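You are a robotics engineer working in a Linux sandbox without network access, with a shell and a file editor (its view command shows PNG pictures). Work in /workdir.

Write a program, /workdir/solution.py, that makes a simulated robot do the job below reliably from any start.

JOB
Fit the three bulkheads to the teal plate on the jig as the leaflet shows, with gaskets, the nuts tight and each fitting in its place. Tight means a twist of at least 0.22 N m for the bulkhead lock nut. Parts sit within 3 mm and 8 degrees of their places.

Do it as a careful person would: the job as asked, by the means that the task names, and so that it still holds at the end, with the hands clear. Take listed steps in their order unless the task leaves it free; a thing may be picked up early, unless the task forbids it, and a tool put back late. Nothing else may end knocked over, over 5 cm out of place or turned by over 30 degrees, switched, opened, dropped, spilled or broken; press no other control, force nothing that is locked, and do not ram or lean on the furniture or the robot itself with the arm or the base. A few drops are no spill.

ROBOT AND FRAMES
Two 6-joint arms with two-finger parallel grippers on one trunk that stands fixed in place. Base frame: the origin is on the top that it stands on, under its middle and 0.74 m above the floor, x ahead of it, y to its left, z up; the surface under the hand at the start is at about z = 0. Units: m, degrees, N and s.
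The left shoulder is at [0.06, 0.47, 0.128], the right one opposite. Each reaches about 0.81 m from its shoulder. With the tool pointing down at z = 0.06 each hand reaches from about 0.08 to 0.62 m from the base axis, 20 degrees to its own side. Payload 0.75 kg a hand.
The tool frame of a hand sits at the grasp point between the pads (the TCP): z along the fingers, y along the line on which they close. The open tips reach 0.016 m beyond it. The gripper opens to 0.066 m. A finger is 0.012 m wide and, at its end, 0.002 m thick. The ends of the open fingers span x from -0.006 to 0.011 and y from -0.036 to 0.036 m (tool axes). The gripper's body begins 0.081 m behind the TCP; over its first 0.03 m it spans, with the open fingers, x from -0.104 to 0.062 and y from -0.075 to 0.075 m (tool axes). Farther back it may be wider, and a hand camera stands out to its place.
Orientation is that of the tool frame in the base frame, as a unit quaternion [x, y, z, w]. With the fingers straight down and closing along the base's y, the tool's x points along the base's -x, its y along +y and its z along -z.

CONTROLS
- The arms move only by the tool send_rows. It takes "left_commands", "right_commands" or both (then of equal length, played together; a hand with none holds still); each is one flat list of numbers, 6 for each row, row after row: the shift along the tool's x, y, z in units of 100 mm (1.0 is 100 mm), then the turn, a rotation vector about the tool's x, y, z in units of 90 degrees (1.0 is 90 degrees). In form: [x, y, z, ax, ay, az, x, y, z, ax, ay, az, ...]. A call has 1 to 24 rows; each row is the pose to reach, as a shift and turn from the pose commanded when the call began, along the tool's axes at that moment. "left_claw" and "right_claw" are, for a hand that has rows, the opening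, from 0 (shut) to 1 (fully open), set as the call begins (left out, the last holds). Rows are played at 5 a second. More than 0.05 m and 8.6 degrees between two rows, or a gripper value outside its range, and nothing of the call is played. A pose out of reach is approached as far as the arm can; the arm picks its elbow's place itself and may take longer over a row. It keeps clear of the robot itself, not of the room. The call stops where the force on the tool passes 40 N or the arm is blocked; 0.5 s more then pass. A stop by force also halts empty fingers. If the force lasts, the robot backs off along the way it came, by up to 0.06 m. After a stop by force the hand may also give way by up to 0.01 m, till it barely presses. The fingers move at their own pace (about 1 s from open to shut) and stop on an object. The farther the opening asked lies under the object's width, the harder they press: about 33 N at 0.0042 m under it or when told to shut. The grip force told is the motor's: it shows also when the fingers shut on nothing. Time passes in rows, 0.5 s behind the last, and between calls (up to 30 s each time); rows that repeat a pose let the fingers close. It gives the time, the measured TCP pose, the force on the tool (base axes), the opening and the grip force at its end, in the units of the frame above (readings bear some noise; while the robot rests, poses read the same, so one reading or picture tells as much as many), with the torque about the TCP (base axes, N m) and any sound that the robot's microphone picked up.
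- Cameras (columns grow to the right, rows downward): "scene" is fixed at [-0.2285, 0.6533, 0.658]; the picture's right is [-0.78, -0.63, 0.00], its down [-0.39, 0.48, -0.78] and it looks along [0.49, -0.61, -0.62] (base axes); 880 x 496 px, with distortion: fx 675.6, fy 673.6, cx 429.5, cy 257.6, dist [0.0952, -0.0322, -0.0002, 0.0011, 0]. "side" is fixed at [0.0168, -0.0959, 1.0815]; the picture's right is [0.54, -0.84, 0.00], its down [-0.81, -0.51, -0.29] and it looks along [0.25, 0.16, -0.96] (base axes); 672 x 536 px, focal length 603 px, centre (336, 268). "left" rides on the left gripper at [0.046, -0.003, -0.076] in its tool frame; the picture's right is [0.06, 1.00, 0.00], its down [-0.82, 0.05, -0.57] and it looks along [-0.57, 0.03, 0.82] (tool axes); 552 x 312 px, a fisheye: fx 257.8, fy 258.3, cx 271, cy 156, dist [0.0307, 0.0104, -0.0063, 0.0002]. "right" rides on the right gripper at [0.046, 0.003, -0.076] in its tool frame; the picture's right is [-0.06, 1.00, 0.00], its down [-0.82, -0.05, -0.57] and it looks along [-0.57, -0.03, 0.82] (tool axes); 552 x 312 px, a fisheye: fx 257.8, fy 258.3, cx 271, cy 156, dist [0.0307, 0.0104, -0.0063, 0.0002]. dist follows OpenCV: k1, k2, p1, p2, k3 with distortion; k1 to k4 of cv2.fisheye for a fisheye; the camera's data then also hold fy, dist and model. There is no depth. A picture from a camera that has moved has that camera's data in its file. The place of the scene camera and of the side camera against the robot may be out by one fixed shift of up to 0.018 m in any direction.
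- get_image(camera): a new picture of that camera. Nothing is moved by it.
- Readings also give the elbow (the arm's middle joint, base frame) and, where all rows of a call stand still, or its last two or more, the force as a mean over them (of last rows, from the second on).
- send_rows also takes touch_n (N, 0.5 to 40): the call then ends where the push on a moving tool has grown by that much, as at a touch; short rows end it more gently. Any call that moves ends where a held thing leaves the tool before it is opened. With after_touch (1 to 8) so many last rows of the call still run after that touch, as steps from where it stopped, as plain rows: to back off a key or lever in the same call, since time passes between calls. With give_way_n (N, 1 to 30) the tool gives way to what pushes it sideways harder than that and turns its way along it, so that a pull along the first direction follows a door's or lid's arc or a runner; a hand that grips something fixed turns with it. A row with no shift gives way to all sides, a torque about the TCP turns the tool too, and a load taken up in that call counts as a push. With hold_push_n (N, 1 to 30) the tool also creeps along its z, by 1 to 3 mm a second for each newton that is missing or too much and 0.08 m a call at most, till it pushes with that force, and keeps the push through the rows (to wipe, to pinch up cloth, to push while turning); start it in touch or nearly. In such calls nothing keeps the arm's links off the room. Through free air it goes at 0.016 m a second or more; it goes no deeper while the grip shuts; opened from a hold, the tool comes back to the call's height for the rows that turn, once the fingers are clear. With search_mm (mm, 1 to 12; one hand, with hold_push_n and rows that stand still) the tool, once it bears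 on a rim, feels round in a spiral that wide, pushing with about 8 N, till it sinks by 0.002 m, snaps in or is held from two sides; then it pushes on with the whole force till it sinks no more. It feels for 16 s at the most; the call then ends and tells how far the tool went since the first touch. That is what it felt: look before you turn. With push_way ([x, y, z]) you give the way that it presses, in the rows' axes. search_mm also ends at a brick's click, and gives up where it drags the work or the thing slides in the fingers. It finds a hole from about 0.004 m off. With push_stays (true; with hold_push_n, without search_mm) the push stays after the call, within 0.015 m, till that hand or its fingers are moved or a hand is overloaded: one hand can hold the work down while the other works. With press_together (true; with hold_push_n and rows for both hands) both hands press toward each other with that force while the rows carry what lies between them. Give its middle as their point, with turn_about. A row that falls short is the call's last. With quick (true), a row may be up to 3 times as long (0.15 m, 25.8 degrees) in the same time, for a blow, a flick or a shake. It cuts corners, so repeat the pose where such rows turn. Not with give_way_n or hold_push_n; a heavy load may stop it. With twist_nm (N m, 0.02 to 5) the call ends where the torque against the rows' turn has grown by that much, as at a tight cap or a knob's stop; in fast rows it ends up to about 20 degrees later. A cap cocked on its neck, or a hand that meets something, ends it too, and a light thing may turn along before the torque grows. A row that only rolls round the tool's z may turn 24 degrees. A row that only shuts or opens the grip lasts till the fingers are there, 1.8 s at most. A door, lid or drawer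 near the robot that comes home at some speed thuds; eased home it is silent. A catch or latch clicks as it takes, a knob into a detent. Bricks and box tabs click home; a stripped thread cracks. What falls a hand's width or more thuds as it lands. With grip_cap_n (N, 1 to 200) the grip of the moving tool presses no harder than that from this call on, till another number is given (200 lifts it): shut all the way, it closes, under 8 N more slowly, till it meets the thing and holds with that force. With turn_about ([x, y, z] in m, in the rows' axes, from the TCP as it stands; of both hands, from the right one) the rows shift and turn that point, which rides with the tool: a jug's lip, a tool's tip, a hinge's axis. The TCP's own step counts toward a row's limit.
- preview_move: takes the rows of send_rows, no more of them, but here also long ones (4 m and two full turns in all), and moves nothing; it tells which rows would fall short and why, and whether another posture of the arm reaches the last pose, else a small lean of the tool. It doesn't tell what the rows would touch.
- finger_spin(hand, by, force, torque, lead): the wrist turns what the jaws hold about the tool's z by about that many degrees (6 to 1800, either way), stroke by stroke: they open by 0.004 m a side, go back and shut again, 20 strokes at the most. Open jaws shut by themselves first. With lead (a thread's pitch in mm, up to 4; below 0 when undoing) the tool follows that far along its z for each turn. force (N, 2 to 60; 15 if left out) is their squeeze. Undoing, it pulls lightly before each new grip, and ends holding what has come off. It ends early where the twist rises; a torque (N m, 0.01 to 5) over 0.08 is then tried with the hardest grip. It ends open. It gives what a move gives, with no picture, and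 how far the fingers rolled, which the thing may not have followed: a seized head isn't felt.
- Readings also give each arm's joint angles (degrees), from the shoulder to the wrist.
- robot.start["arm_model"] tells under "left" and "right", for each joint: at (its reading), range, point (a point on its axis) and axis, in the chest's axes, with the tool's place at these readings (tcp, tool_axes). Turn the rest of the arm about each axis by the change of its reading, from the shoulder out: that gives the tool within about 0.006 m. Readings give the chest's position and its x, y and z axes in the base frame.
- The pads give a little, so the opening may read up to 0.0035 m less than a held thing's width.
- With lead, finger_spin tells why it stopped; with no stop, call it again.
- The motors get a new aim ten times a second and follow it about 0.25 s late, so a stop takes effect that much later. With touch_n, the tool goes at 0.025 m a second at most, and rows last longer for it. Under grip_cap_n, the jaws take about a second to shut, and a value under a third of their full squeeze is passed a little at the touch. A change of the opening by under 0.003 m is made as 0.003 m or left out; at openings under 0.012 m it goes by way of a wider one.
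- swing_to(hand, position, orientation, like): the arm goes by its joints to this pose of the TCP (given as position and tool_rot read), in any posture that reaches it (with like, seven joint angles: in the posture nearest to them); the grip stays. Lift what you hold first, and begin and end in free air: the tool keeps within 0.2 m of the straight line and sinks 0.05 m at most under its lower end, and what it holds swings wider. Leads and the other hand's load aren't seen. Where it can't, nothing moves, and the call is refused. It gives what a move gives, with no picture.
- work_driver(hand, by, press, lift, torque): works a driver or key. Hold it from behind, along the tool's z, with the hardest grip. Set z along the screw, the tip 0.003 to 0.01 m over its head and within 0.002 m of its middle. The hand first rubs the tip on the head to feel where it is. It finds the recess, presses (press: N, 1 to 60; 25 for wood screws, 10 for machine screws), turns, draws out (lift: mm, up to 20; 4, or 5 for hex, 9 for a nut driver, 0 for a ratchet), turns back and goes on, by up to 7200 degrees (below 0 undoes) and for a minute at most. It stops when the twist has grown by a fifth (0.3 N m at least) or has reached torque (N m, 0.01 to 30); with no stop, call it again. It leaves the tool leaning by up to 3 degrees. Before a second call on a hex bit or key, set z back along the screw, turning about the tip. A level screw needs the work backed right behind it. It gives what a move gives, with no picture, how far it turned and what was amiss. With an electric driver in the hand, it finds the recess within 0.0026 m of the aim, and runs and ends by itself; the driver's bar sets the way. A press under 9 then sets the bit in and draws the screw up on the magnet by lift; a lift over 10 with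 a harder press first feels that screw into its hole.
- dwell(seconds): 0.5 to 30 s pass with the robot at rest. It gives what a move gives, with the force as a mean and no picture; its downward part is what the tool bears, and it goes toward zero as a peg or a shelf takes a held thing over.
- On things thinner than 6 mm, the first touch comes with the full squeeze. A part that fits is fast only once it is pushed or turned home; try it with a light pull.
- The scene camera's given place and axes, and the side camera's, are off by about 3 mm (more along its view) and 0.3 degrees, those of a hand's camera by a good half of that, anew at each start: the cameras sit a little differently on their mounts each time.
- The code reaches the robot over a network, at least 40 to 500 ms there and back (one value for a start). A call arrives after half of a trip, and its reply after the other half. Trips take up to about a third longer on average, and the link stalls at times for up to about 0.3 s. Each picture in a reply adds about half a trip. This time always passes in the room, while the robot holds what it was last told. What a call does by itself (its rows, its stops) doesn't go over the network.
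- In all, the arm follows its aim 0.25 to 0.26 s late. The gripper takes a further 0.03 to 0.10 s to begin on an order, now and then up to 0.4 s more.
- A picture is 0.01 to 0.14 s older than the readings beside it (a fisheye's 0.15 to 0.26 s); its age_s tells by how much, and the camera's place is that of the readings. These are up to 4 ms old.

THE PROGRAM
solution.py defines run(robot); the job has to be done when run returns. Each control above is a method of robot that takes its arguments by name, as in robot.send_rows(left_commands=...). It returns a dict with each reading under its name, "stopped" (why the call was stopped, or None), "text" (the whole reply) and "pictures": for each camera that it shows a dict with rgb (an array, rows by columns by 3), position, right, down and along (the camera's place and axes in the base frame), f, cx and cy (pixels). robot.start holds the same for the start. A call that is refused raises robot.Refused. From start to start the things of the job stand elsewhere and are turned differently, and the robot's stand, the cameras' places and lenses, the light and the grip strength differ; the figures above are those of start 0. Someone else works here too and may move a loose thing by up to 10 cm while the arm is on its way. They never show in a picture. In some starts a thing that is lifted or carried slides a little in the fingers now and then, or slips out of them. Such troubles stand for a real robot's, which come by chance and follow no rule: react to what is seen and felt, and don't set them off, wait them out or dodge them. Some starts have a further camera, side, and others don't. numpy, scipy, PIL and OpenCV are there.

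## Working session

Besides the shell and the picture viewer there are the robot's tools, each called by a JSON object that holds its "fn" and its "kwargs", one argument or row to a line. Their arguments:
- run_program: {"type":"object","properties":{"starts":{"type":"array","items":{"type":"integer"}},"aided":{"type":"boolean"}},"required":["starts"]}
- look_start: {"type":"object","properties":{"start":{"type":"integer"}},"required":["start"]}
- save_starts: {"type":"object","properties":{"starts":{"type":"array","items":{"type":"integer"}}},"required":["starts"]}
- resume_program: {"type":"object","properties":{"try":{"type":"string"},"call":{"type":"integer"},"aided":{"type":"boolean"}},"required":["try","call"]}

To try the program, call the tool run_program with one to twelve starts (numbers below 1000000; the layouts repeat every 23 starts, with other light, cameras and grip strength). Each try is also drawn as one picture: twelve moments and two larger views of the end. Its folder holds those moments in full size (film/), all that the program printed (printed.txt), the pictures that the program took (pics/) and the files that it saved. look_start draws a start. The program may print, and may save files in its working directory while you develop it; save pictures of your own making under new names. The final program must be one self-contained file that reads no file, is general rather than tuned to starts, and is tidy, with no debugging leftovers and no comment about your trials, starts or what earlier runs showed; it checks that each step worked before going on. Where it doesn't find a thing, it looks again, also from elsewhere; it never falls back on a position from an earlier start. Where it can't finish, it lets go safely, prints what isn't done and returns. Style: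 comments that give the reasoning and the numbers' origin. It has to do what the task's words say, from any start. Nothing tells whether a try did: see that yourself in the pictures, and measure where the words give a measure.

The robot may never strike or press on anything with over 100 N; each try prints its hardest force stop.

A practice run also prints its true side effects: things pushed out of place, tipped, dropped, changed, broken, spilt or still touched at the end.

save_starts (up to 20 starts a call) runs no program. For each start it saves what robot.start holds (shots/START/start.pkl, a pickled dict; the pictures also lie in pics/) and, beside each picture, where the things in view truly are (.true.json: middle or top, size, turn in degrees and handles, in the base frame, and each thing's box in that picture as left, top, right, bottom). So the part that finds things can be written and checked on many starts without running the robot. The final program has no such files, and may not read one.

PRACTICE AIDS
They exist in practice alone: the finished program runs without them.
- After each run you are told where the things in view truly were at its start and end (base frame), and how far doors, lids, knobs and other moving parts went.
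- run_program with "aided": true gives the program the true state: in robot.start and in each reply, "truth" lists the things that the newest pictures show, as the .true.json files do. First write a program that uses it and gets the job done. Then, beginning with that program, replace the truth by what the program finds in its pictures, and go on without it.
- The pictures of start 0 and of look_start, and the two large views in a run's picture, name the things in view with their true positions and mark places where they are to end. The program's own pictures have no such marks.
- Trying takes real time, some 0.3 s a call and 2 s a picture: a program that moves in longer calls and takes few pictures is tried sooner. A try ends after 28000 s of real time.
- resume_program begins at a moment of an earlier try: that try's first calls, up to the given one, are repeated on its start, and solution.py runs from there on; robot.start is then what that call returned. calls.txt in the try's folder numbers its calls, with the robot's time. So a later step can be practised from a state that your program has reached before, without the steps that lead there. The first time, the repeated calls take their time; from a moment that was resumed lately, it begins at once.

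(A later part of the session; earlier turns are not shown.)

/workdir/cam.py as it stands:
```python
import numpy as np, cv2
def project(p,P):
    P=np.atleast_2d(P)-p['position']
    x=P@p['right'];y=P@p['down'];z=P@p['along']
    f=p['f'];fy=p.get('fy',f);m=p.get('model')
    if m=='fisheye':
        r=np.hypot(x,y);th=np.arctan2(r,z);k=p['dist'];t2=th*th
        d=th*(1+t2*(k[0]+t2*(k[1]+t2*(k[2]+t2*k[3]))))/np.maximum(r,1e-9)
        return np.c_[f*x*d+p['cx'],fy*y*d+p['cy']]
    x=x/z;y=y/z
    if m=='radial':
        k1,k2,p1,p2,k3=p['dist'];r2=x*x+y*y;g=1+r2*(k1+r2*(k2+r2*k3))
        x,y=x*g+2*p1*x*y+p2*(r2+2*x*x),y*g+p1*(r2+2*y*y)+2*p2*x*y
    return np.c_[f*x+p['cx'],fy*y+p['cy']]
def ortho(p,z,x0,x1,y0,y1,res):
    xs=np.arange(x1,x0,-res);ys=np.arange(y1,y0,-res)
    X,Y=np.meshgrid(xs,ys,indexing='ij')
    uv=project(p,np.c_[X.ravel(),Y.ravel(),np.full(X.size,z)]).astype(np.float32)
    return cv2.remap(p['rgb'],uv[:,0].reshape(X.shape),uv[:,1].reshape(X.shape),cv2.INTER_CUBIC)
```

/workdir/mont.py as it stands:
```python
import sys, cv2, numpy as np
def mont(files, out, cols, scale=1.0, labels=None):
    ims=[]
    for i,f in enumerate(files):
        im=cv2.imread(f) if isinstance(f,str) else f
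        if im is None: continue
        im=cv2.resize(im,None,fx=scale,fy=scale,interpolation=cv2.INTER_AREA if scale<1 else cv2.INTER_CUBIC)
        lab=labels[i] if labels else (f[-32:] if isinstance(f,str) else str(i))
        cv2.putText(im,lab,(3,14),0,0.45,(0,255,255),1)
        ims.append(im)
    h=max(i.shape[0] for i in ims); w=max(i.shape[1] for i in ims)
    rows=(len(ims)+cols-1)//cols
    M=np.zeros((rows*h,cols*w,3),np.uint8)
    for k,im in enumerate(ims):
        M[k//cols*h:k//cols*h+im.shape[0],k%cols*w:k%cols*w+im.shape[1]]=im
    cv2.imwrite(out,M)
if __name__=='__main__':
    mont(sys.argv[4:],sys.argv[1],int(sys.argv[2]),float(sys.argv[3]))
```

```bash
cd /workdir; cat > kin.py <<'E'
import numpy as np
from scipy.spatial.transform import Rotation as Rot
def rot(axis,a):
    c,s=np.cos(a),np.sin(a);i,j=[(1,2),(2,0),(0,1)][axis]
    R=np.eye(3);R[i,i]=R[j,j]=c;R[i,j]=-s;R[j,i]=s;return R
TOOL=np.array([[0,0,1.],[0,1,0],[-1,0,0]])
def fk(side,q):
    """side +1 left, -1 right. q rad (6) in reading convention. returns p,R,J"""
    s=side
    p=np.array([0.06,0.47*s,0.128]);R=np.eye(3);ax=[];pt=[]
    for a,sg,ang,off in ((2,-s,q[0],(0,0,0)),(1,1,q[1],(0.06,0,0.3)),(1,1,q[2]-np.pi/2,(0.3,0,0)),(0,-s,q[3],(0,0,0)),(1,1,q[4],(0.1997,0,0)),(0,-s,q[5],(0,0,0))):
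        ax.append(R[:,a]*sg);pt.append(p)
        R=R@rot(a,sg*ang);p=p+R@np.array(off,float)
    ax=np.array(ax);pt=np.array(pt)
    return p,R@TOOL,np.vstack([np.cross(ax,p-pt).T,ax.T])
def ik(side,p,R,q):
    q=np.array(q,float)
    for i in range(20):
        p0,R0,J=fk(side,q);e=np.r_[p-p0,Rot.from_matrix(R@R0.T).as_rotvec()]
        q+=np.linalg.solve(J.T@J+1e-8*np.eye(6),J.T@e)
        if np.abs(e).max()<1e-7:break
    return q
def qread(r,h): return np.radians(np.delete(r[h+'_joint angles'],2))
E
python3 - <<'E'
import pickle,numpy as np
from kin import *
np.set_printoptions(precision=2,suppress=True,linewidth=170)
L=pickle.load(open('runs/005_start3/log.pkl','rb'))
for h,s in(('left',1),('right',-1)):
    E=[]
    for tag,hh,c,r in L:
        if tag in('move',) and hh==h:
            p,R,J=fk(s,qread(r,h));E.append(np.r_[(p-r[h+'_position'])*1e3,Rot.from_matrix(R@Rot.from_quat(r[h+'_tool_rot']).as_matrix().T).as_rotvec(degrees=True)])
    print(np.mean(E,0),np.std(E,0))
h,s='left',1
prev=None
for tag,hh,c,r in L:
    if tag in('move','step','dwell') and hh==h:
        q=ik(s,np.array(r[h+'_position']),Rot.from_quat(r[h+'_tool_rot']).as_matrix(),qread(r,h));qc=ik(s,c[0],c[1],q)
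        J=fk(s,q)[2];tau=J.T@np.r_[r[h+'_contact_force'],r[h+'_torque']]
        if prev is not None and (tag!='dwell'): print(tag,'dq',np.degrees(q-prev).round(1),'lag',np.degrees(qc-q),'tau',tau,'e',(np.array(r[h+'_position'])-c[0])*1e3)
        prev=q
E
```

```text
[ 0.1  -0.34 -0.11  0.    0.04 -0.05] [0.27 0.24 0.24 0.07 0.05 0.07]
[ 0.1   0.32 -0.01 -0.01  0.04  0.05] [0.26 0.19 0.34 0.08 0.05 0.05]
move dq [ 44.5  14.9  -0.4  -0.5 -14.8  96.1] lag [ 0.52  1.1  -0.78 -0.15 -0.11  0.75] tau [ 0.18  1.24  4.19  0.1   2.24 -0.03] e [-0.65  5.15  2.19]
move dq [  6.1   3.9  -8.3  -0.2   4.3 -56.9] lag [ 0.11  0.73 -0.56  0.16  0.21 -0.51] tau [-0.28  1.24  4.15 -0.12  1.88  0.04] e [-0.03  2.64  1.51]
move dq [ -2.6  21.3 -27.6   2.7   6.5  34.3] lag [-0.19  0.8  -0.7   0.26  0.2   0.39] tau [ 0.43  1.41  4.76  0.04  2.87 -0.05] e [-1.87  1.89  2.67]
move dq [  8.4 -18.1  26.7  -2.5  -7.9 -39.3] lag [ 0.33 -0.52  0.04  0.12 -0.12  0.07] tau [-0.27 -0.36 -3.84 -0.14 -2.15  0.03] e [ 2.26  0.88 -3.03]
move dq [-16.1  11.5 -20.    0.    7.4 -49.1] lag [-0.12  1.14 -1.22  0.09  0.55 -0.55] tau [-0.23  1.62  4.67 -0.14  2.5   0.02] e [-2.91  2.77  2.11]
move dq [  0.2  19.1 -22.8  11.1  12.5  55.6] lag [-0.05  0.63 -0.4   0.17  0.01  0.5 ] tau [ 1.    2.02  5.27 -0.17  3.5   0.01] e [-0.89  1.36  3.31]
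move dq [  1.9 -32.6  48.9 -11.  -24.5 -12.9] lag [ 0.38 -0.78  0.58 -0.27 -0.19 -0.03] tau [-0.14 -0.39 -3.9   0.05 -2.18  0.07] e [ 2.53 -1.14 -1.77]
move dq [ 21.5   3.1 -16.5  -0.4  12.7  31.2] lag [ 0.16  0.91 -0.72  0.26  0.13  0.4 ] tau [ 0.05  1.05  4.16 -0.02  2.13 -0.07] e [1.05 3.87 2.15]
move dq [-15.6  19.7 -22.7  -1.    2.9   9.8] lag [-0.16  0.62 -0.58  0.01  0.21  0.28] tau [-0.11  1.75  4.99  0.09  3.12 -0.01] e [-2.08  0.96  2.08]
move dq [ -3.8  -8.7  10.7   1.3  -0.8 -93.1] lag [-0.26 -1.21  0.54  0.17 -0.14 -0.55] tau [ 0.2  -0.41 -4.34  0.05 -2.92 -0.02] e [ 0.47 -3.15 -6.13]
move dq [  3.   11.8 -12.4   0.1  -0.3 -26.3] lag [ 0.18  0.86 -0.85  0.11 -0.03 -0.25] tau [-0.44  2.33  5.16 -0.21  3.   -0.02] e [-0.24  4.19  2.85]
move dq [ -3.9 -13.5  22.4  -2.1   2.2  29. ] lag [-0.1  -1.13  0.67  0.33  0.27  0.26] tau [ 0.36 -0.46 -4.22  0.17 -2.95 -0.02] e [ 2.92 -3.38 -4.54]
move dq [ -7.1 -10.7  14.9   2.4 -14.7  35.1] lag [-0.1  -0.94  0.54 -0.24 -0.28  0.55] tau [ 0.03 -0.56 -4.37 -0.05 -2.44 -0.05] e [ 0.24 -2.37 -3.09]
move dq [ 18.7  10.2 -12.5  -0.4   1.   49.7] lag [ 0.06  0.87 -0.94  0.18  0.62  0.08] tau [-0.28  1.46  4.6  -0.1   2.32 -0.03] e [-0.02  2.66  1.46]
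move dq [-15.6   0.2  -7.9  -1.7  22.2 -83.8] lag [-0.08  0.49 -0.85 -0.29  0.55 -0.35] tau [0.22 1.42 3.86 0.29 1.65 0.02] e [-2.4   0.63 -1.03]
move dq [ 16.8 -14.5  26.4   1.7 -25.5 109.1] lag [ 0.03 -0.74  0.48  0.28 -0.07  0.34] tau [-0.01 -0.6  -4.    0.02 -2.09 -0.02] e [ 1.88 -1.81 -1.8 ]
move dq [  3.6  29.7 -51.8  -0.   21.4 -99.2] lag [-0.04  1.02 -1.16  0.44  0.54 -0.57] tau [-0.41  2.47  5.56 -0.13  3.55  0.04] e [0.22 3.04 2.65]
move dq [  8.4  10.4 -13.   -0.6  13.3  -3.4] lag [ 0.16  0.52 -0.7   0.57  0.43 -0.1 ] tau [0.01 2.4  5.43 0.06 4.08 0.03] e [3.09 1.4  1.01]
move dq [-14.2 -33.8  48.9   0.9 -24.9  37.3] lag [-0.63 -1.39  0.96  0.08 -0.4  -0.21] tau [ 0.07 -0.49 -3.92  0.06 -2.27 -0.04] e [-1.88 -5.19 -4.04]
move dq [-8.9 -0.1  3.5 -0.1 -4.2  8.8] lag [-0.16 -0.34  0.64  0.16 -0.31  0.46] tau [ 0.25 -1.1  -3.18  0.05 -1.41 -0.02] e [ 0.69 -1.99  1.07]
move dq [ 11.5  -1.   -1.9  -1.    8.6 -53.6] lag [ 0.11 -0.9  -0.67  0.25  0.31 -0.56] tau [-0.23  2.27  2.3  -0.04 -0.02  0.03] e [ 1.12  1.4  -8.84]
move dq [-2.6  3.6 -3.3  1.1 -5.7 69.3] lag [-0.32  0.85 -0.65  0.05 -0.3   0.39] tau [ 0.09  1.4   4.3   0.07  2.51 -0.02] e [-3.68  3.31  2.41]
move dq [ 2.3 10.2 -7.8  0.  -2.4  8.8] lag [ 0.12  0.81 -0.64  0.19 -0.34  0.31] tau [-0.23  1.6   4.69 -0.17  2.88 -0.03] e [-0.1  4.5  2.9]
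step dq [-0.   0.4 -0.5  0.   0.  -0. ] lag [-0.1   0.55 -0.34  0.15 -0.28  0.1 ] tau [ 0.07  1.22  4.62 -0.05  3.01 -0.04] e [-1.2  2.3  2.5]
step dq [-0.2  0.2 -0.2 -0.   0.  -0.1] lag [-0.13  0.49 -0.34  0.15 -0.21 -0.04] tau [-0.02  1.39  4.75 -0.02  2.95  0.03] e [-1.3  2.   2. ]
step dq [-0.   0.2 -0.2 -0.2 -0.2  0.1] lag [-0.32  0.47 -0.37  0.33  0.03 -0.39] tau [-0.13  1.02  4.33  0.05  2.61  0.04] e [-1.9  1.   1.7]
step dq [-0.2  0.1 -0.1  0.   0.  -0.2] lag [-0.33  0.56 -0.49  0.33  0.06 -0.39] tau [0.32 1.39 4.63 0.26 2.66 0.05] e [-2.1  1.4  1.8]
step dq [-0.3  0.2 -0.4  0.   0.1 -0.3] lag [-0.28  0.47 -0.36  0.32  0.02 -0.35] tau [0.65 1.42 4.73 0.33 2.69 0.04] e [-1.6  1.1  1.8]
step dq [-0.3  0.2 -0.4  0.   0.2 -0.3] lag [-0.26  0.45 -0.18  0.32 -0.14 -0.33] tau [0.32 1.5  4.68 0.22 2.59 0.02] e [-1.4  0.9  2.6]
step dq [-0.  -0.   0.1  0.  -0.1 -0. ] lag [-0.    0.35 -0.01  0.28 -0.11 -0.05] tau [-0.09  0.66  2.92  0.06  1.81  0.02] e [0.7 0.8 2.7]
step dq [ 0.2  0.  -0.  -0.   0.   0.1] lag [ 0.06  0.17  0.25  0.28 -0.18  0.12] tau [ 0.05  0.06  0.75  0.02  0.53 -0.06] e [1.5 0.1 2.6]
step dq [ 0.2  0.  -0.  -0.   0.1  0.2] lag [ 0.11 -0.01  0.5   0.32 -0.36  0.16] tau [-0.16 -1.44 -2.48 -0.04 -1.02 -0.04] e [ 2.2 -0.2  2.5]
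step dq [ 0.3 -0.   0.1 -0.  -0.   0.3] lag [ 0.05 -0.12  0.65  0.33 -0.4   0.1 ] tau [ 0.33 -0.89 -2.14  0.16 -1.15 -0.04] e [ 2.  -0.9  2.4]
step dq [ 0.3 -0.   0.1 -0.  -0.1  0.3] lag [ 0.04 -0.24  0.73  0.33 -0.36  0.09] tau [-0.03 -1.18 -2.86  0.03 -1.48 -0.03] e [ 2.1 -1.4  1.9]
step dq [0.3 0.  0.2 0.  0.1 0.3] lag [ 0.03 -0.4   0.75  0.3  -0.48  0.08] tau [-0.32 -1.68 -3.52 -0.09 -1.6  -0.03] e [ 1.8 -1.2  0.8]
step dq [-0.  -0.   0.7  0.  -0.4 -0. ] lag [-0.04 -0.72  0.57  0.28 -0.24  0.02] tau [-0.33 -1.46 -4.07 -0.08 -2.14  0.04] e [ 1.3 -1.5 -2.6]
step dq [ 0.   0.   0.2 -0.   0.1  0. ] lag [-0.15 -1.12  0.91  0.3  -0.54 -0.09] tau [ 0.22 -1.05 -3.95  0.13 -2.23  0.02] e [ 0.8 -2.3 -3.9]
step dq [-0.   0.   0.6 -0.  -0.2  0. ] lag [-0.24 -1.48  0.89  0.32 -0.52 -0.19] tau [ 0.44 -0.4  -4.25  0.27 -2.75  0.03] e [ 0.2 -2.5 -6.7]
step dq [-0.1 -0.3  0.7  0.1 -0.2 -0.1] lag [-0.2  -1.55  0.74  0.26 -0.44 -0.15] tau [ 0.51 -0.44 -4.37  0.33 -2.82  0.06] e [ 0.1 -2.1 -8. ]
step dq [-0.  -0.5  0.6 -0.1 -0.3  0.1] lag [-0.28 -1.41  0.61  0.32 -0.31 -0.36] tau [-0.13 -0.57 -4.7   0.01 -3.06  0.03] e [-0.3 -2.1 -7.5]
step dq [-0.1 -0.1  0.3  0.1 -0.  -0.1] lag [-0.29 -1.61  0.8   0.26 -0.45 -0.35] tau [ 0.46 -0.95 -4.89  0.27 -2.93  0.03] e [-0.4 -2.6 -8. ]
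step dq [-0. -0.  0. -0. -0. -0.] lag [-0.19 -1.24  0.26  0.26 -0.28 -0.25] tau [ 0.11  0.71 -1.4   0.11 -1.31  0.04] e [-0.4 -0.5 -8. ]
step dq [ 0.  -0.1  0.1 -0.1 -0.1  0. ] lag [-0.11 -0.78 -0.35  0.32  0.03 -0.18] tau [-0.19  1.88  2.4  -0.06  0.68  0.02] e [-0.3  1.5 -7.7]
step dq [ 0.   0.  -0.5 -0.   0.2  0. ] lag [-0.05 -0.46 -0.42  0.34  0.03 -0.12] tau [-0.14  1.66  3.06 -0.01  1.26  0.01] e [ 0.1  2.  -5.6]
step dq [-0.  -0.  -0.5  0.   0.2 -0. ] lag [ 0.06 -0.07 -0.46  0.32  0.04 -0.01] tau [-0.04  1.55  3.69  0.03  1.75  0.01] e [ 0.7  2.4 -2.9]
step dq [ 0.1 -0.  -0.4 -0.   0.1 -0. ] lag [ 0.06  0.29 -0.63  0.35  0.1   0.1 ] tau [-0.17  1.68  4.15  0.    2.05  0.  ] e [ 0.6  3.  -1. ]
step dq [ 0.1  0.  -0.5 -0.   0.2  0.1] lag [ 0.05  0.61 -0.7   0.37  0.11  0.09] tau [-0.14  1.74  4.72 -0.05  2.47 -0.04] e [0.5 3.3 1.1]
step dq [ 0.  -0.  -0.4  0.   0.4 -0. ] lag [ 0.05  0.55 -0.52  0.33  0.1   0.1 ] tau [ 0.01  1.34  4.71  0.05  2.66 -0.03] e [0.6 2.5 1.5]
step dq [ 0.   0.  -0.2 -0.   0.3 -0.1] lag [ 0.01  0.46 -0.63  0.37  0.19  0.16] tau [ 0.15  1.86  4.71  0.12  2.4  -0.05] e [0.4 2.6 0.3]
step dq [ 0.   0.1 -0.6  0.   0.6  0. ] lag [-0.01  0.32 -0.26  0.37 -0.04  0.15] tau [-0.44  1.42  4.67 -0.09  2.6   0.  ] e [0.6 1.7 1.1]
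step dq [ 0.1 -0.  -0.1 -0.   0.2  0.1] lag [-0.08  0.27 -0.44  0.41  0.08  0.07] tau [ 0.15  1.89  4.65  0.08  2.37 -0.09] e [ 0.1  1.9 -0.2]
step dq [ 0.   0.  -0.3  0.1  0.3 -0. ] lag [-0.09  0.17 -0.39  0.3   0.09  0.09] tau [-0.38  1.82  4.43 -0.13  2.19 -0.03] e [-0.2  1.5 -0.7]
step dq [ 0.  -0.1 -0.1 -0.   0.3  0. ] lag [-0.11  0.16 -0.54  0.34  0.15  0.06] tau [-0.09  1.78  4.28 -0.    2.1  -0.04] e [-0.4  1.9 -1.6]
step dq [-0.   0.1 -0.2  0.   0.1 -0. ] lag [-0.1   0.15 -0.05  0.34 -0.34  0.07] tau [ 0.54  1.05  3.28  0.3   1.98 -0.  ] e [-0.1  1.5  0.9]
step dq [ 0.  -0.1  0.1  0.  -0.4  0. ] lag [-0.11  0.27  0.18  0.33 -0.32  0.06] tau [-0.27 -0.33  0.18 -0.08  0.5   0.02] e [0.1 0.5 3. ]
step dq [-0.   0.1 -0.1  0.  -0.3 -0. ] lag [-0.09  0.27  0.57  0.31 -0.35  0.09] tau [ 0.07 -2.17 -2.87  0.   -0.89 -0.  ] e [ 0.8 -1.   5. ]
step dq [-0.   0.   0.1 -0.  -0.2 -0. ] lag [-0.07  0.3   0.7   0.31 -0.51  0.1 ] tau [-0.08 -1.93 -2.45 -0.03 -0.66 -0.01] e [ 0.9 -1.   5.9]
step dq [-0.  -0.   0.4  0.  -0.5 -0. ] lag [-0.06  0.42  0.53  0.26 -0.36  0.12] tau [-0.14 -2.26 -2.78 -0.09 -0.76 -0.02] e [ 0.8 -0.8  6. ]
step dq [ 0.   0.1  0.2 -0.  -0.2  0. ] lag [-0.09  0.44  0.58  0.31 -0.54  0.08] tau [ 0.06 -2.17 -2.62  0.07 -0.71 -0.01] e [ 0.6 -0.5  6.4]
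step dq [-0.  -0.   0.3  0.  -0.4  0.8] lag [-0.05  0.47  0.25  0.27 -0.13  0.32] tau [ 0.   -1.97 -2.27 -0.07 -0.52 -0.04] e [ 0.7 -0.4  4.9]
step dq [ 0.1 -0.1  0.3 -0.1 -0.3  1.3] lag [-0.15  0.52 -0.    0.35  0.22  0.07] tau [ 0.   -1.81 -2.68 -0.1  -0.89 -0.04] e [ 0.3 -0.6  4. ]
step dq [-0.   0.   0.1 -0.  -0.1  0.7] lag [-0.14  0.51 -0.14  0.35  0.36  0.38] tau [-0.11 -2.03 -2.86 -0.12 -0.94 -0.01] e [ 0.3 -0.5  3.2]
step dq [-0.1  0.   0.   0.1  0.   1.2] lag [-0.09  0.49 -0.15  0.25  0.35  0.19] tau [-0.09 -1.09 -2.03 -0.14 -0.9  -0.05] e [ 0.3 -0.4  3. ]
step dq [ 0.   0.1 -0.  -0.   0.1 -0.2] lag [-0.12  0.43 -0.1   0.29  0.26 -0.61] tau [-0.18 -0.87 -0.93 -0.14 -0.23 -0.01] e [ 0.2 -0.3  2.8]
step dq [ 0.  -0.   0.   0.  -0.  -1.3] lag [-0.12  0.46 -0.15  0.28  0.27 -0.36] tau [ 0.08  0.31  1.99 -0.04  1.16  0.04] e [ 0.1 -0.2  2.8]
step dq [-0.   0.  -0.   0.1  0.  -0.9] lag [-0.08  0.46 -0.14  0.16  0.23 -0.49] tau [ 0.01 -0.09  1.55 -0.01  1.02  0.03] e [ 0.  -0.1  2.8]
step dq [ 0.1  0.  -0.  -0.1  0.1 -1.1] lag [-0.16  0.45 -0.13  0.31  0.16 -0.34] tau [ 0.02  0.63  1.81 -0.01  0.86  0.03] e [-0.2  0.   2.8]
move dq [-57.2 -38.   29.7   1.1   9.9 -57.5] lag [ 0.11 -0.51 -1.   -0.82  0.4   0.26] tau [-0.1   1.58  2.02 -0.15 -0.26  0.03] e [-2.  -2.  -7.4]
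```

```bash
cd /workdir; sed -i 's/(0.06,0,0.3)/(0.05955,0,0.3)/' kin.py; python3 - <<'E'
import pickle,numpy as np,cv2
from cam import *
from mont import mont
L=pickle.load(open('runs/005_start5/log.pkl','rb'))
P=[r['pictures'][h] for tag,h,c,r in L if tag=='pic']
ims=[p['rgb'][...,::-1].copy() for p in P[2:]]
mont(ims[0:22:2]+ims[37:59:6],'v/a.png',4,0.8)
E
```

```text
(no output)
```

View /workdir/v/a.png

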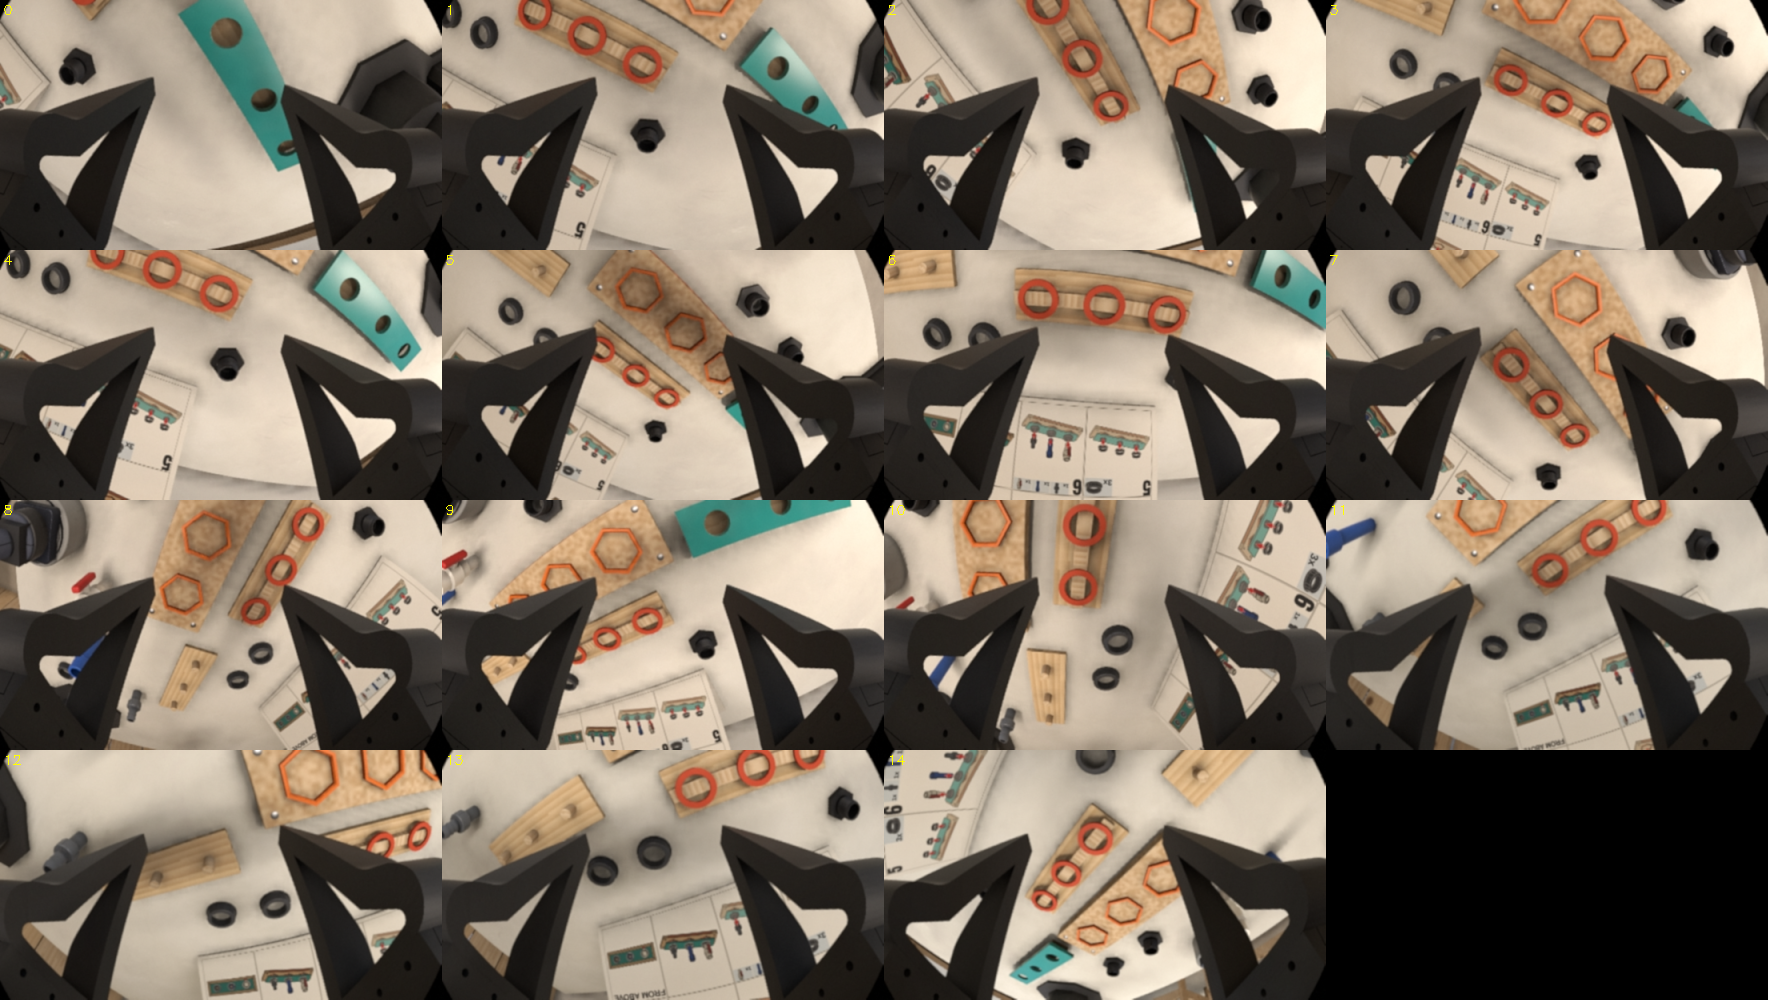

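```bash
cd /workdir; cat > eng.py <<'E'
import numpy as np, cv2
from scipy.spatial.transform import Rotation as Rot
def rv(v): return cv2.Rodrigues(np.asarray(v,float))[0]
def vr(R): return Rot.from_matrix(R).as_rotvec()
def rz(a): return rv([0,0,a])
def unit(v): return v/np.maximum(np.linalg.norm(v,axis=-1,keepdims=True),1e-12)
COL=dict(table=(185,183,175),wood=(175,140,100),orange=(190,95,35),red=(175,60,40),teal=(55,140,132),black=(42,42,44),grey=(80,82,88),blue=(35,65,135),white=(205,203,195),shade=(110,108,104))
CN=list(COL);LOGC=np.log(np.array([COL[c] for c in CN],float)+8)
class Camera:
    def __init__(s,p):
        s.t=np.array(p['position'],float);R=np.c_[p['right'],p['down'],p['along']]
        u,_,v=np.linalg.svd(R);s.R=u@v
        s.f=np.array([p['f'],p.get('fy',p['f'])]);s.c=np.array([p['cx'],p['cy']],float)
        s.model=p.get('model');s.k=p.get('dist');s.rgb=p['rgb'];s.h,s.w=s.rgb.shape[:2]
        s.img=cv2.GaussianBlur(s.rgb.astype(np.float32),(0,0),0.6)
        s.mask=np.ones((s.h,s.w),bool)
    def pix(s,Q):
        x,y,z=Q.T
        if s.model=='fisheye':
            r=np.hypot(x,y);th=np.arctan2(r,z);t2=th*th;k=s.k
            d=th*(1+t2*(k[0]+t2*(k[1]+t2*(k[2]+t2*k[3]))))/np.maximum(r,1e-9)
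            return np.c_[x*d,y*d]*s.f+s.c
        z=np.maximum(z,1e-3);x=x/z;y=y/z
        if s.model=='radial':
            k1,k2,p1,p2,k3=s.k;r2=np.minimum(x*x+y*y,1.5);g=1+r2*(k1+r2*(k2+r2*k3))
            x,y=x*g+2*p1*x*y+p2*(r2+2*x*x),y*g+p1*(r2+2*y*y)+2*p2*x*y
        return np.c_[x,y]*s.f+s.c
    def project(s,P): return s.pix((np.atleast_2d(P)-s.t)@s.R)
    def rays(s,uv):
        m=(np.atleast_2d(uv)-s.c)/s.f
        if s.model=='fisheye':
            d=np.maximum(np.linalg.norm(m,axis=1),1e-9);th=d.copy();k=s.k
            for _ in range(8): t2=th*th;th=d/(1+t2*(k[0]+t2*(k[1]+t2*(k[2]+t2*k[3]))))
            return np.c_[m*(np.sin(th)/d)[:,None],np.cos(th)]@s.R.T
        Q=np.c_[m,np.ones(len(m))]
        for _ in range(8): Q[:,:2]+=m-(s.pix(Q)-s.c)/s.f
        return unit(Q)@s.R.T
    def on_plane(s,uv,z):
        d=s.rays(uv);return s.t+d*((z-s.t[2])/d[:,2])[:,None]
    def sees(s,uv,margin=2):
        u=np.round(uv).astype(int);ok=(u[:,0]>=margin)&(u[:,0]<s.w-margin)&(u[:,1]>=margin)&(u[:,1]<s.h-margin)
        ok[ok]=s.mask[u[ok,1],u[ok,0]];return ok
class Circle:
    def __init__(s,d,x=0,y=0): s.r=d/2;s.c=np.array([x,y],float)
    def span(s,o,d):
        o=o[:2]-s.c;a=np.maximum(d[:,0]**2+d[:,1]**2,1e-12);b=d[:,:2]@o;q=b*b-a*(o@o-s.r**2)
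        w=np.sqrt(np.maximum(q,0));return np.where(q>0,(-b-w)/a,9.),np.where(q>0,(-b+w)/a,-9.)
    def rim(s,step,n=None):
        n=n or max(16,int(2*np.pi*s.r/step));a=(np.arange(n)+.5)*2*np.pi/n;e=np.c_[np.cos(a),np.sin(a)]
        return s.c+s.r*e,e[:,::-1]*[-1,1]
    def uprights(s,o):
        v=o[:2]-s.c;D=np.linalg.norm(v)
        if D<s.r*1.2: return np.zeros((0,2))
        a=np.arctan2(v[1],v[0])+np.array([1,-1])*np.arccos(s.r/D);return s.c+s.r*np.c_[np.cos(a),np.sin(a)]
class Polygon:
    def __init__(s,v):
        s.v=np.array(v,float);s.e=np.roll(s.v,-1,0)-s.v;s.n=unit(s.e[:,::-1]*[1,-1]);s.o=(s.n*s.v).sum(1)
    def span(s,o,d):
        den=d[:,:2]@s.n.T;den[np.abs(den)<1e-12]=1e-12;t=(s.o-s.n@o[:2])/den
        return np.where(den<0,t,-9).max(1),np.where(den>0,t,9).min(1)
    def rim(s,step):
        P=[];T=[]
        for v,e in zip(s.v,s.e):
            L=np.linalg.norm(e);n=max(1,int(L/step));P.append(v+e*((np.arange(n)+1)/(n+1))[:,None]);T.append(np.tile(e/L,(n,1)))
        return np.vstack(P),np.vstack(T)
    def uprights(s,o): return s.v
def ngon(n,flats,x=0,y=0):
    a=(np.arange(n)+.5)*2*np.pi/n;return Polygon(np.c_[np.cos(a),np.sin(a)]*flats/2/np.cos(np.pi/n)+[x,y])
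def box(l,w,x=0,y=0): return Polygon(np.array([[1,-1],[1,1],[-1,1],[-1,-1]])*[l/2,w/2]+[x,y])
class Solid:
    def __init__(s,colour,z0,z1,outer,*holes,step=0.003,tag=''):
        s.col=CN.index(colour);s.z0=z0;s.z1=z1;s.outer=outer;s.holes=holes;s.step=step;s.tag=tag
        P=[];T=[];G=[]
        for i,c in enumerate((outer,)+holes):
            p,t=c.rim(step if i==0 else min(step,0.003))
            for j,z in enumerate((z0,z1)): P.append(np.c_[p,np.full(len(p),z)]);T.append(np.c_[t,np.zeros(len(p))]);G.append(np.full(len(p),min(i,1)*2+j))
        s.P=np.vstack(P);s.T=np.vstack(T);s.G=np.concatenate(G)
    def hit(s,o,d):
        dz=np.where(np.abs(d[:,2])<1e-9,1e-9,d[:,2]);a=(s.z0-o[2])/dz;b=(s.z1-o[2])/dz
        t0,t1=s.outer.span(o,d);t0=np.maximum(t0,np.minimum(a,b));t1=np.minimum(t1,np.maximum(a,b))
        for h in s.holes:
            h0,h1=h.span(o,d);t0=np.where((h0<=t0)&(t0<h1),h1,t0)
        return np.where((t0<t1)&(t0>0),t0,9.)
    def edges(s,o):
        u=s.outer.uprights(o);n=int((s.z1-s.z0)/0.003)
        if not n or not len(u): return s.P,s.T,s.G
        z=s.z0+(np.arange(n)+.5)/n*(s.z1-s.z0)
        P=np.c_[np.repeat(u,n,0),np.tile(z,len(u))]
        return np.vstack([s.P,P]),np.vstack([s.T,np.tile([0,0,1.],(len(P),1))]),np.r_[s.G,np.full(len(P),4)]
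class Part:
    def __init__(s,kind,solids,t,R):
        s.kind=kind;s.t=np.array(t,float);s.R=np.array(R,float);s.set(solids)
    def set(s,solids):
        s.solids=solids;P=np.vstack([x.P for x in solids]);s.mid=(P.min(0)+P.max(0))/2;s.size=np.linalg.norm(P-s.mid,axis=1).max()+0.002
def cast(parts,o,d):
    depth=np.full(len(d),8.);col=np.zeros(len(d),int);who=np.full(len(d),-1)
    for i,p in enumerate(parts):
        c=p.t+p.R@p.mid-o;k=np.nonzero(c@c-(d@c)**2<p.size**2)[0]
        if not len(k): continue
        oo=(o-p.t)@p.R;dd=d[k]@p.R
        for s in p.solids:
            t=s.hit(oo,dd);m=t<depth[k];j=k[m];depth[j]=t[m];col[j]=s.col;who[j]=i
    return depth,col,who
def outline(cam,parts,use=None,clear=1.6):
    """visible colour edges: dict of arrays"""
    L=[];W=[];T=[];I=[];G=[]
    for i,p in enumerate(parts):
        if use is not None and p not in use: continue
        o=(cam.t-p.t)@p.R
        for j,s in enumerate(p.solids):
            P,t,g=s.edges(o);L.append(P);W.append(P@p.R.T+p.t);T.append(t@p.R.T);I.append(np.full(len(P),i));G.append(g+10*j)
    L,W,T,I,G=map(np.concatenate,(L,W,T,I,G))
    uv=cam.project(W);k=cam.sees(uv,4)&((W-cam.t)@cam.R[:,2]>0.02)
    L,W,T,I,G,uv=L[k],W[k],T[k],I[k],G[k],uv[k]
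    v=W-cam.t;D=np.linalg.norm(v,axis=1);d=v/D[:,None];m=unit(np.cross(d,T))
    e=np.array([-clear,-0.05,0.05,clear])/cam.f[0]
    dep,col,who=[a.reshape(4,-1) for a in cast(parts,cam.t,unit((d[None]+e[:,None,None]*m[None]).reshape(-1,3)))]
    front=dep[1]<dep[2]
    k=(col[0]==col[1])&(col[2]==col[3])&(col[1]!=col[2])&(np.abs(np.minimum(dep[1],dep[2])-D)<0.003)&(np.where(front,who[1],who[2])==I)
    t2=unit(cam.project(W+1e-4*T)-uv);n=t2[:,::-1]*[1,-1]
    n*=np.sign(((cam.project(W+1e-4*m)-uv)*n).sum(1))[:,None]
    flip=np.where(front,1,-1)[:,None];n=n*flip
    cin=np.where(front,col[1],col[2]);cout=np.where(front,col[2],col[1])
    return {a:b[k] for a,b in dict(L=L,W=W,I=I,G=G,uv=uv,n=n,cin=cin,cout=cout,D=D).items()}
def sel(E,k): return {a:b[k] for a,b in E.items()}
def profiles(cam,E,reach,step=0.5):
    s=np.arange(-reach-2,reach+2.01,step);q=(E['uv'][:,None]+E['n'][:,None]*s[None,:,None]).astype(np.float32)
    return s,cv2.remap(cam.img,q[...,0],q[...,1],cv2.INTER_CUBIC,borderMode=cv2.BORDER_REPLICATE)
def measure(cam,E,reach):
    """nearest colour step of the expected kind along each normal"""
    if not len(E['n']): return dict(E,off=np.zeros(0),q=np.zeros((0,2)),s=np.zeros(0))
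    s,pr=profiles(cam,E,reach);lg=np.log(np.maximum(pr,0)+8)
    w=LOGC[E['cout']]-LOGC[E['cin']]
    chroma=w-w.mean(1,keepdims=True);w=chroma+w.mean(1,keepdims=True)*np.where(np.linalg.norm(chroma,axis=1)>0.3,0.1,1)[:,None]
    full=LOGC[E['cout']]-LOGC[E['cin']];w=w/(w*full).sum(1,keepdims=True)
    f=(lg*w[:,None]).sum(2);g=f[:,8:]-f[:,:-8];s=s[4:-4]
    k=np.argmax(np.minimum(g,1.0)*(1-0.4*(s/reach)**2)+0.05*g,1);i=np.arange(len(k));st=g[i,k]
    # subpixel: steepest place of the plain colour step
    dc=unit(pr[i,k+8]-pr[i,k]);lin=(pr*dc[:,None]).sum(2);gl=lin[:,6:-2]-lin[:,2:-6]
    near=np.abs(np.arange(len(s))[None]-k[:,None])<=3
    k2=np.clip(np.argmax(np.where(near,gl,-1e9),1),1,len(s)-2)
    a,b,c=gl[i,k2-1],gl[i,k2],gl[i,k2+1];den=a-2*b+c
    off=s[k2]+0.5*np.clip(0.5*(a-c)/np.minimum(den,-1e-6),-1,1)
    q=E['uv']+E['n']*off[:,None]
    ok=(st>0.25)&(b>=a)&(b>=c)&cam.sees(q)
    return sel(dict(E,off=off,q=q,s=st),ok)
def draw(cam,E,scale=1,M=None):
    im=cv2.resize(cam.rgb[...,::-1],None,fx=scale,fy=scale,interpolation=cv2.INTER_CUBIC)
    for pts,c in ((E['uv'],(0,255,0)),(M['q'] if M else [],(255,0,255))):
        for u in pts: cv2.circle(im,tuple((((u+.5)*scale-.5)*16).astype(int)),12,c,-1,cv2.LINE_AA,4)
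    return im
E
python3 - <<'E'
import pickle,numpy as np,cv2
from eng import *
from cam import ortho
L=pickle.load(open('runs/005_start3/log.pkl','rb'))
P=[r['pictures'][h] for tag,h,c,r in L if tag=='pic']
o=ortho(P[1],0.02,0.13,0.36,-0.16,0.16,0.00033)[...,::-1].copy()
for k,y in enumerate(np.arange(0.16,-0.16,-0.02)): cv2.putText(o,f'{y*1000:.0f}',(int(k*60.6),10),0,0.35,(0,0,0)); cv2.line(o,(int(k*60.6),0),(int(k*60.6),700),(0,255,0),1)
for k,x in enumerate(np.arange(0.36,0.13,-0.02)): cv2.putText(o,f'{x*1000:.0f}',(0,int(k*60.6)),0,0.35,(0,0,0)); cv2.line(o,(0,int(k*60.6)),(1000,int(k*60.6)),(0,255,0),1)
cv2.imwrite('v/a.png',o)
E
```

```text
(no output)
```

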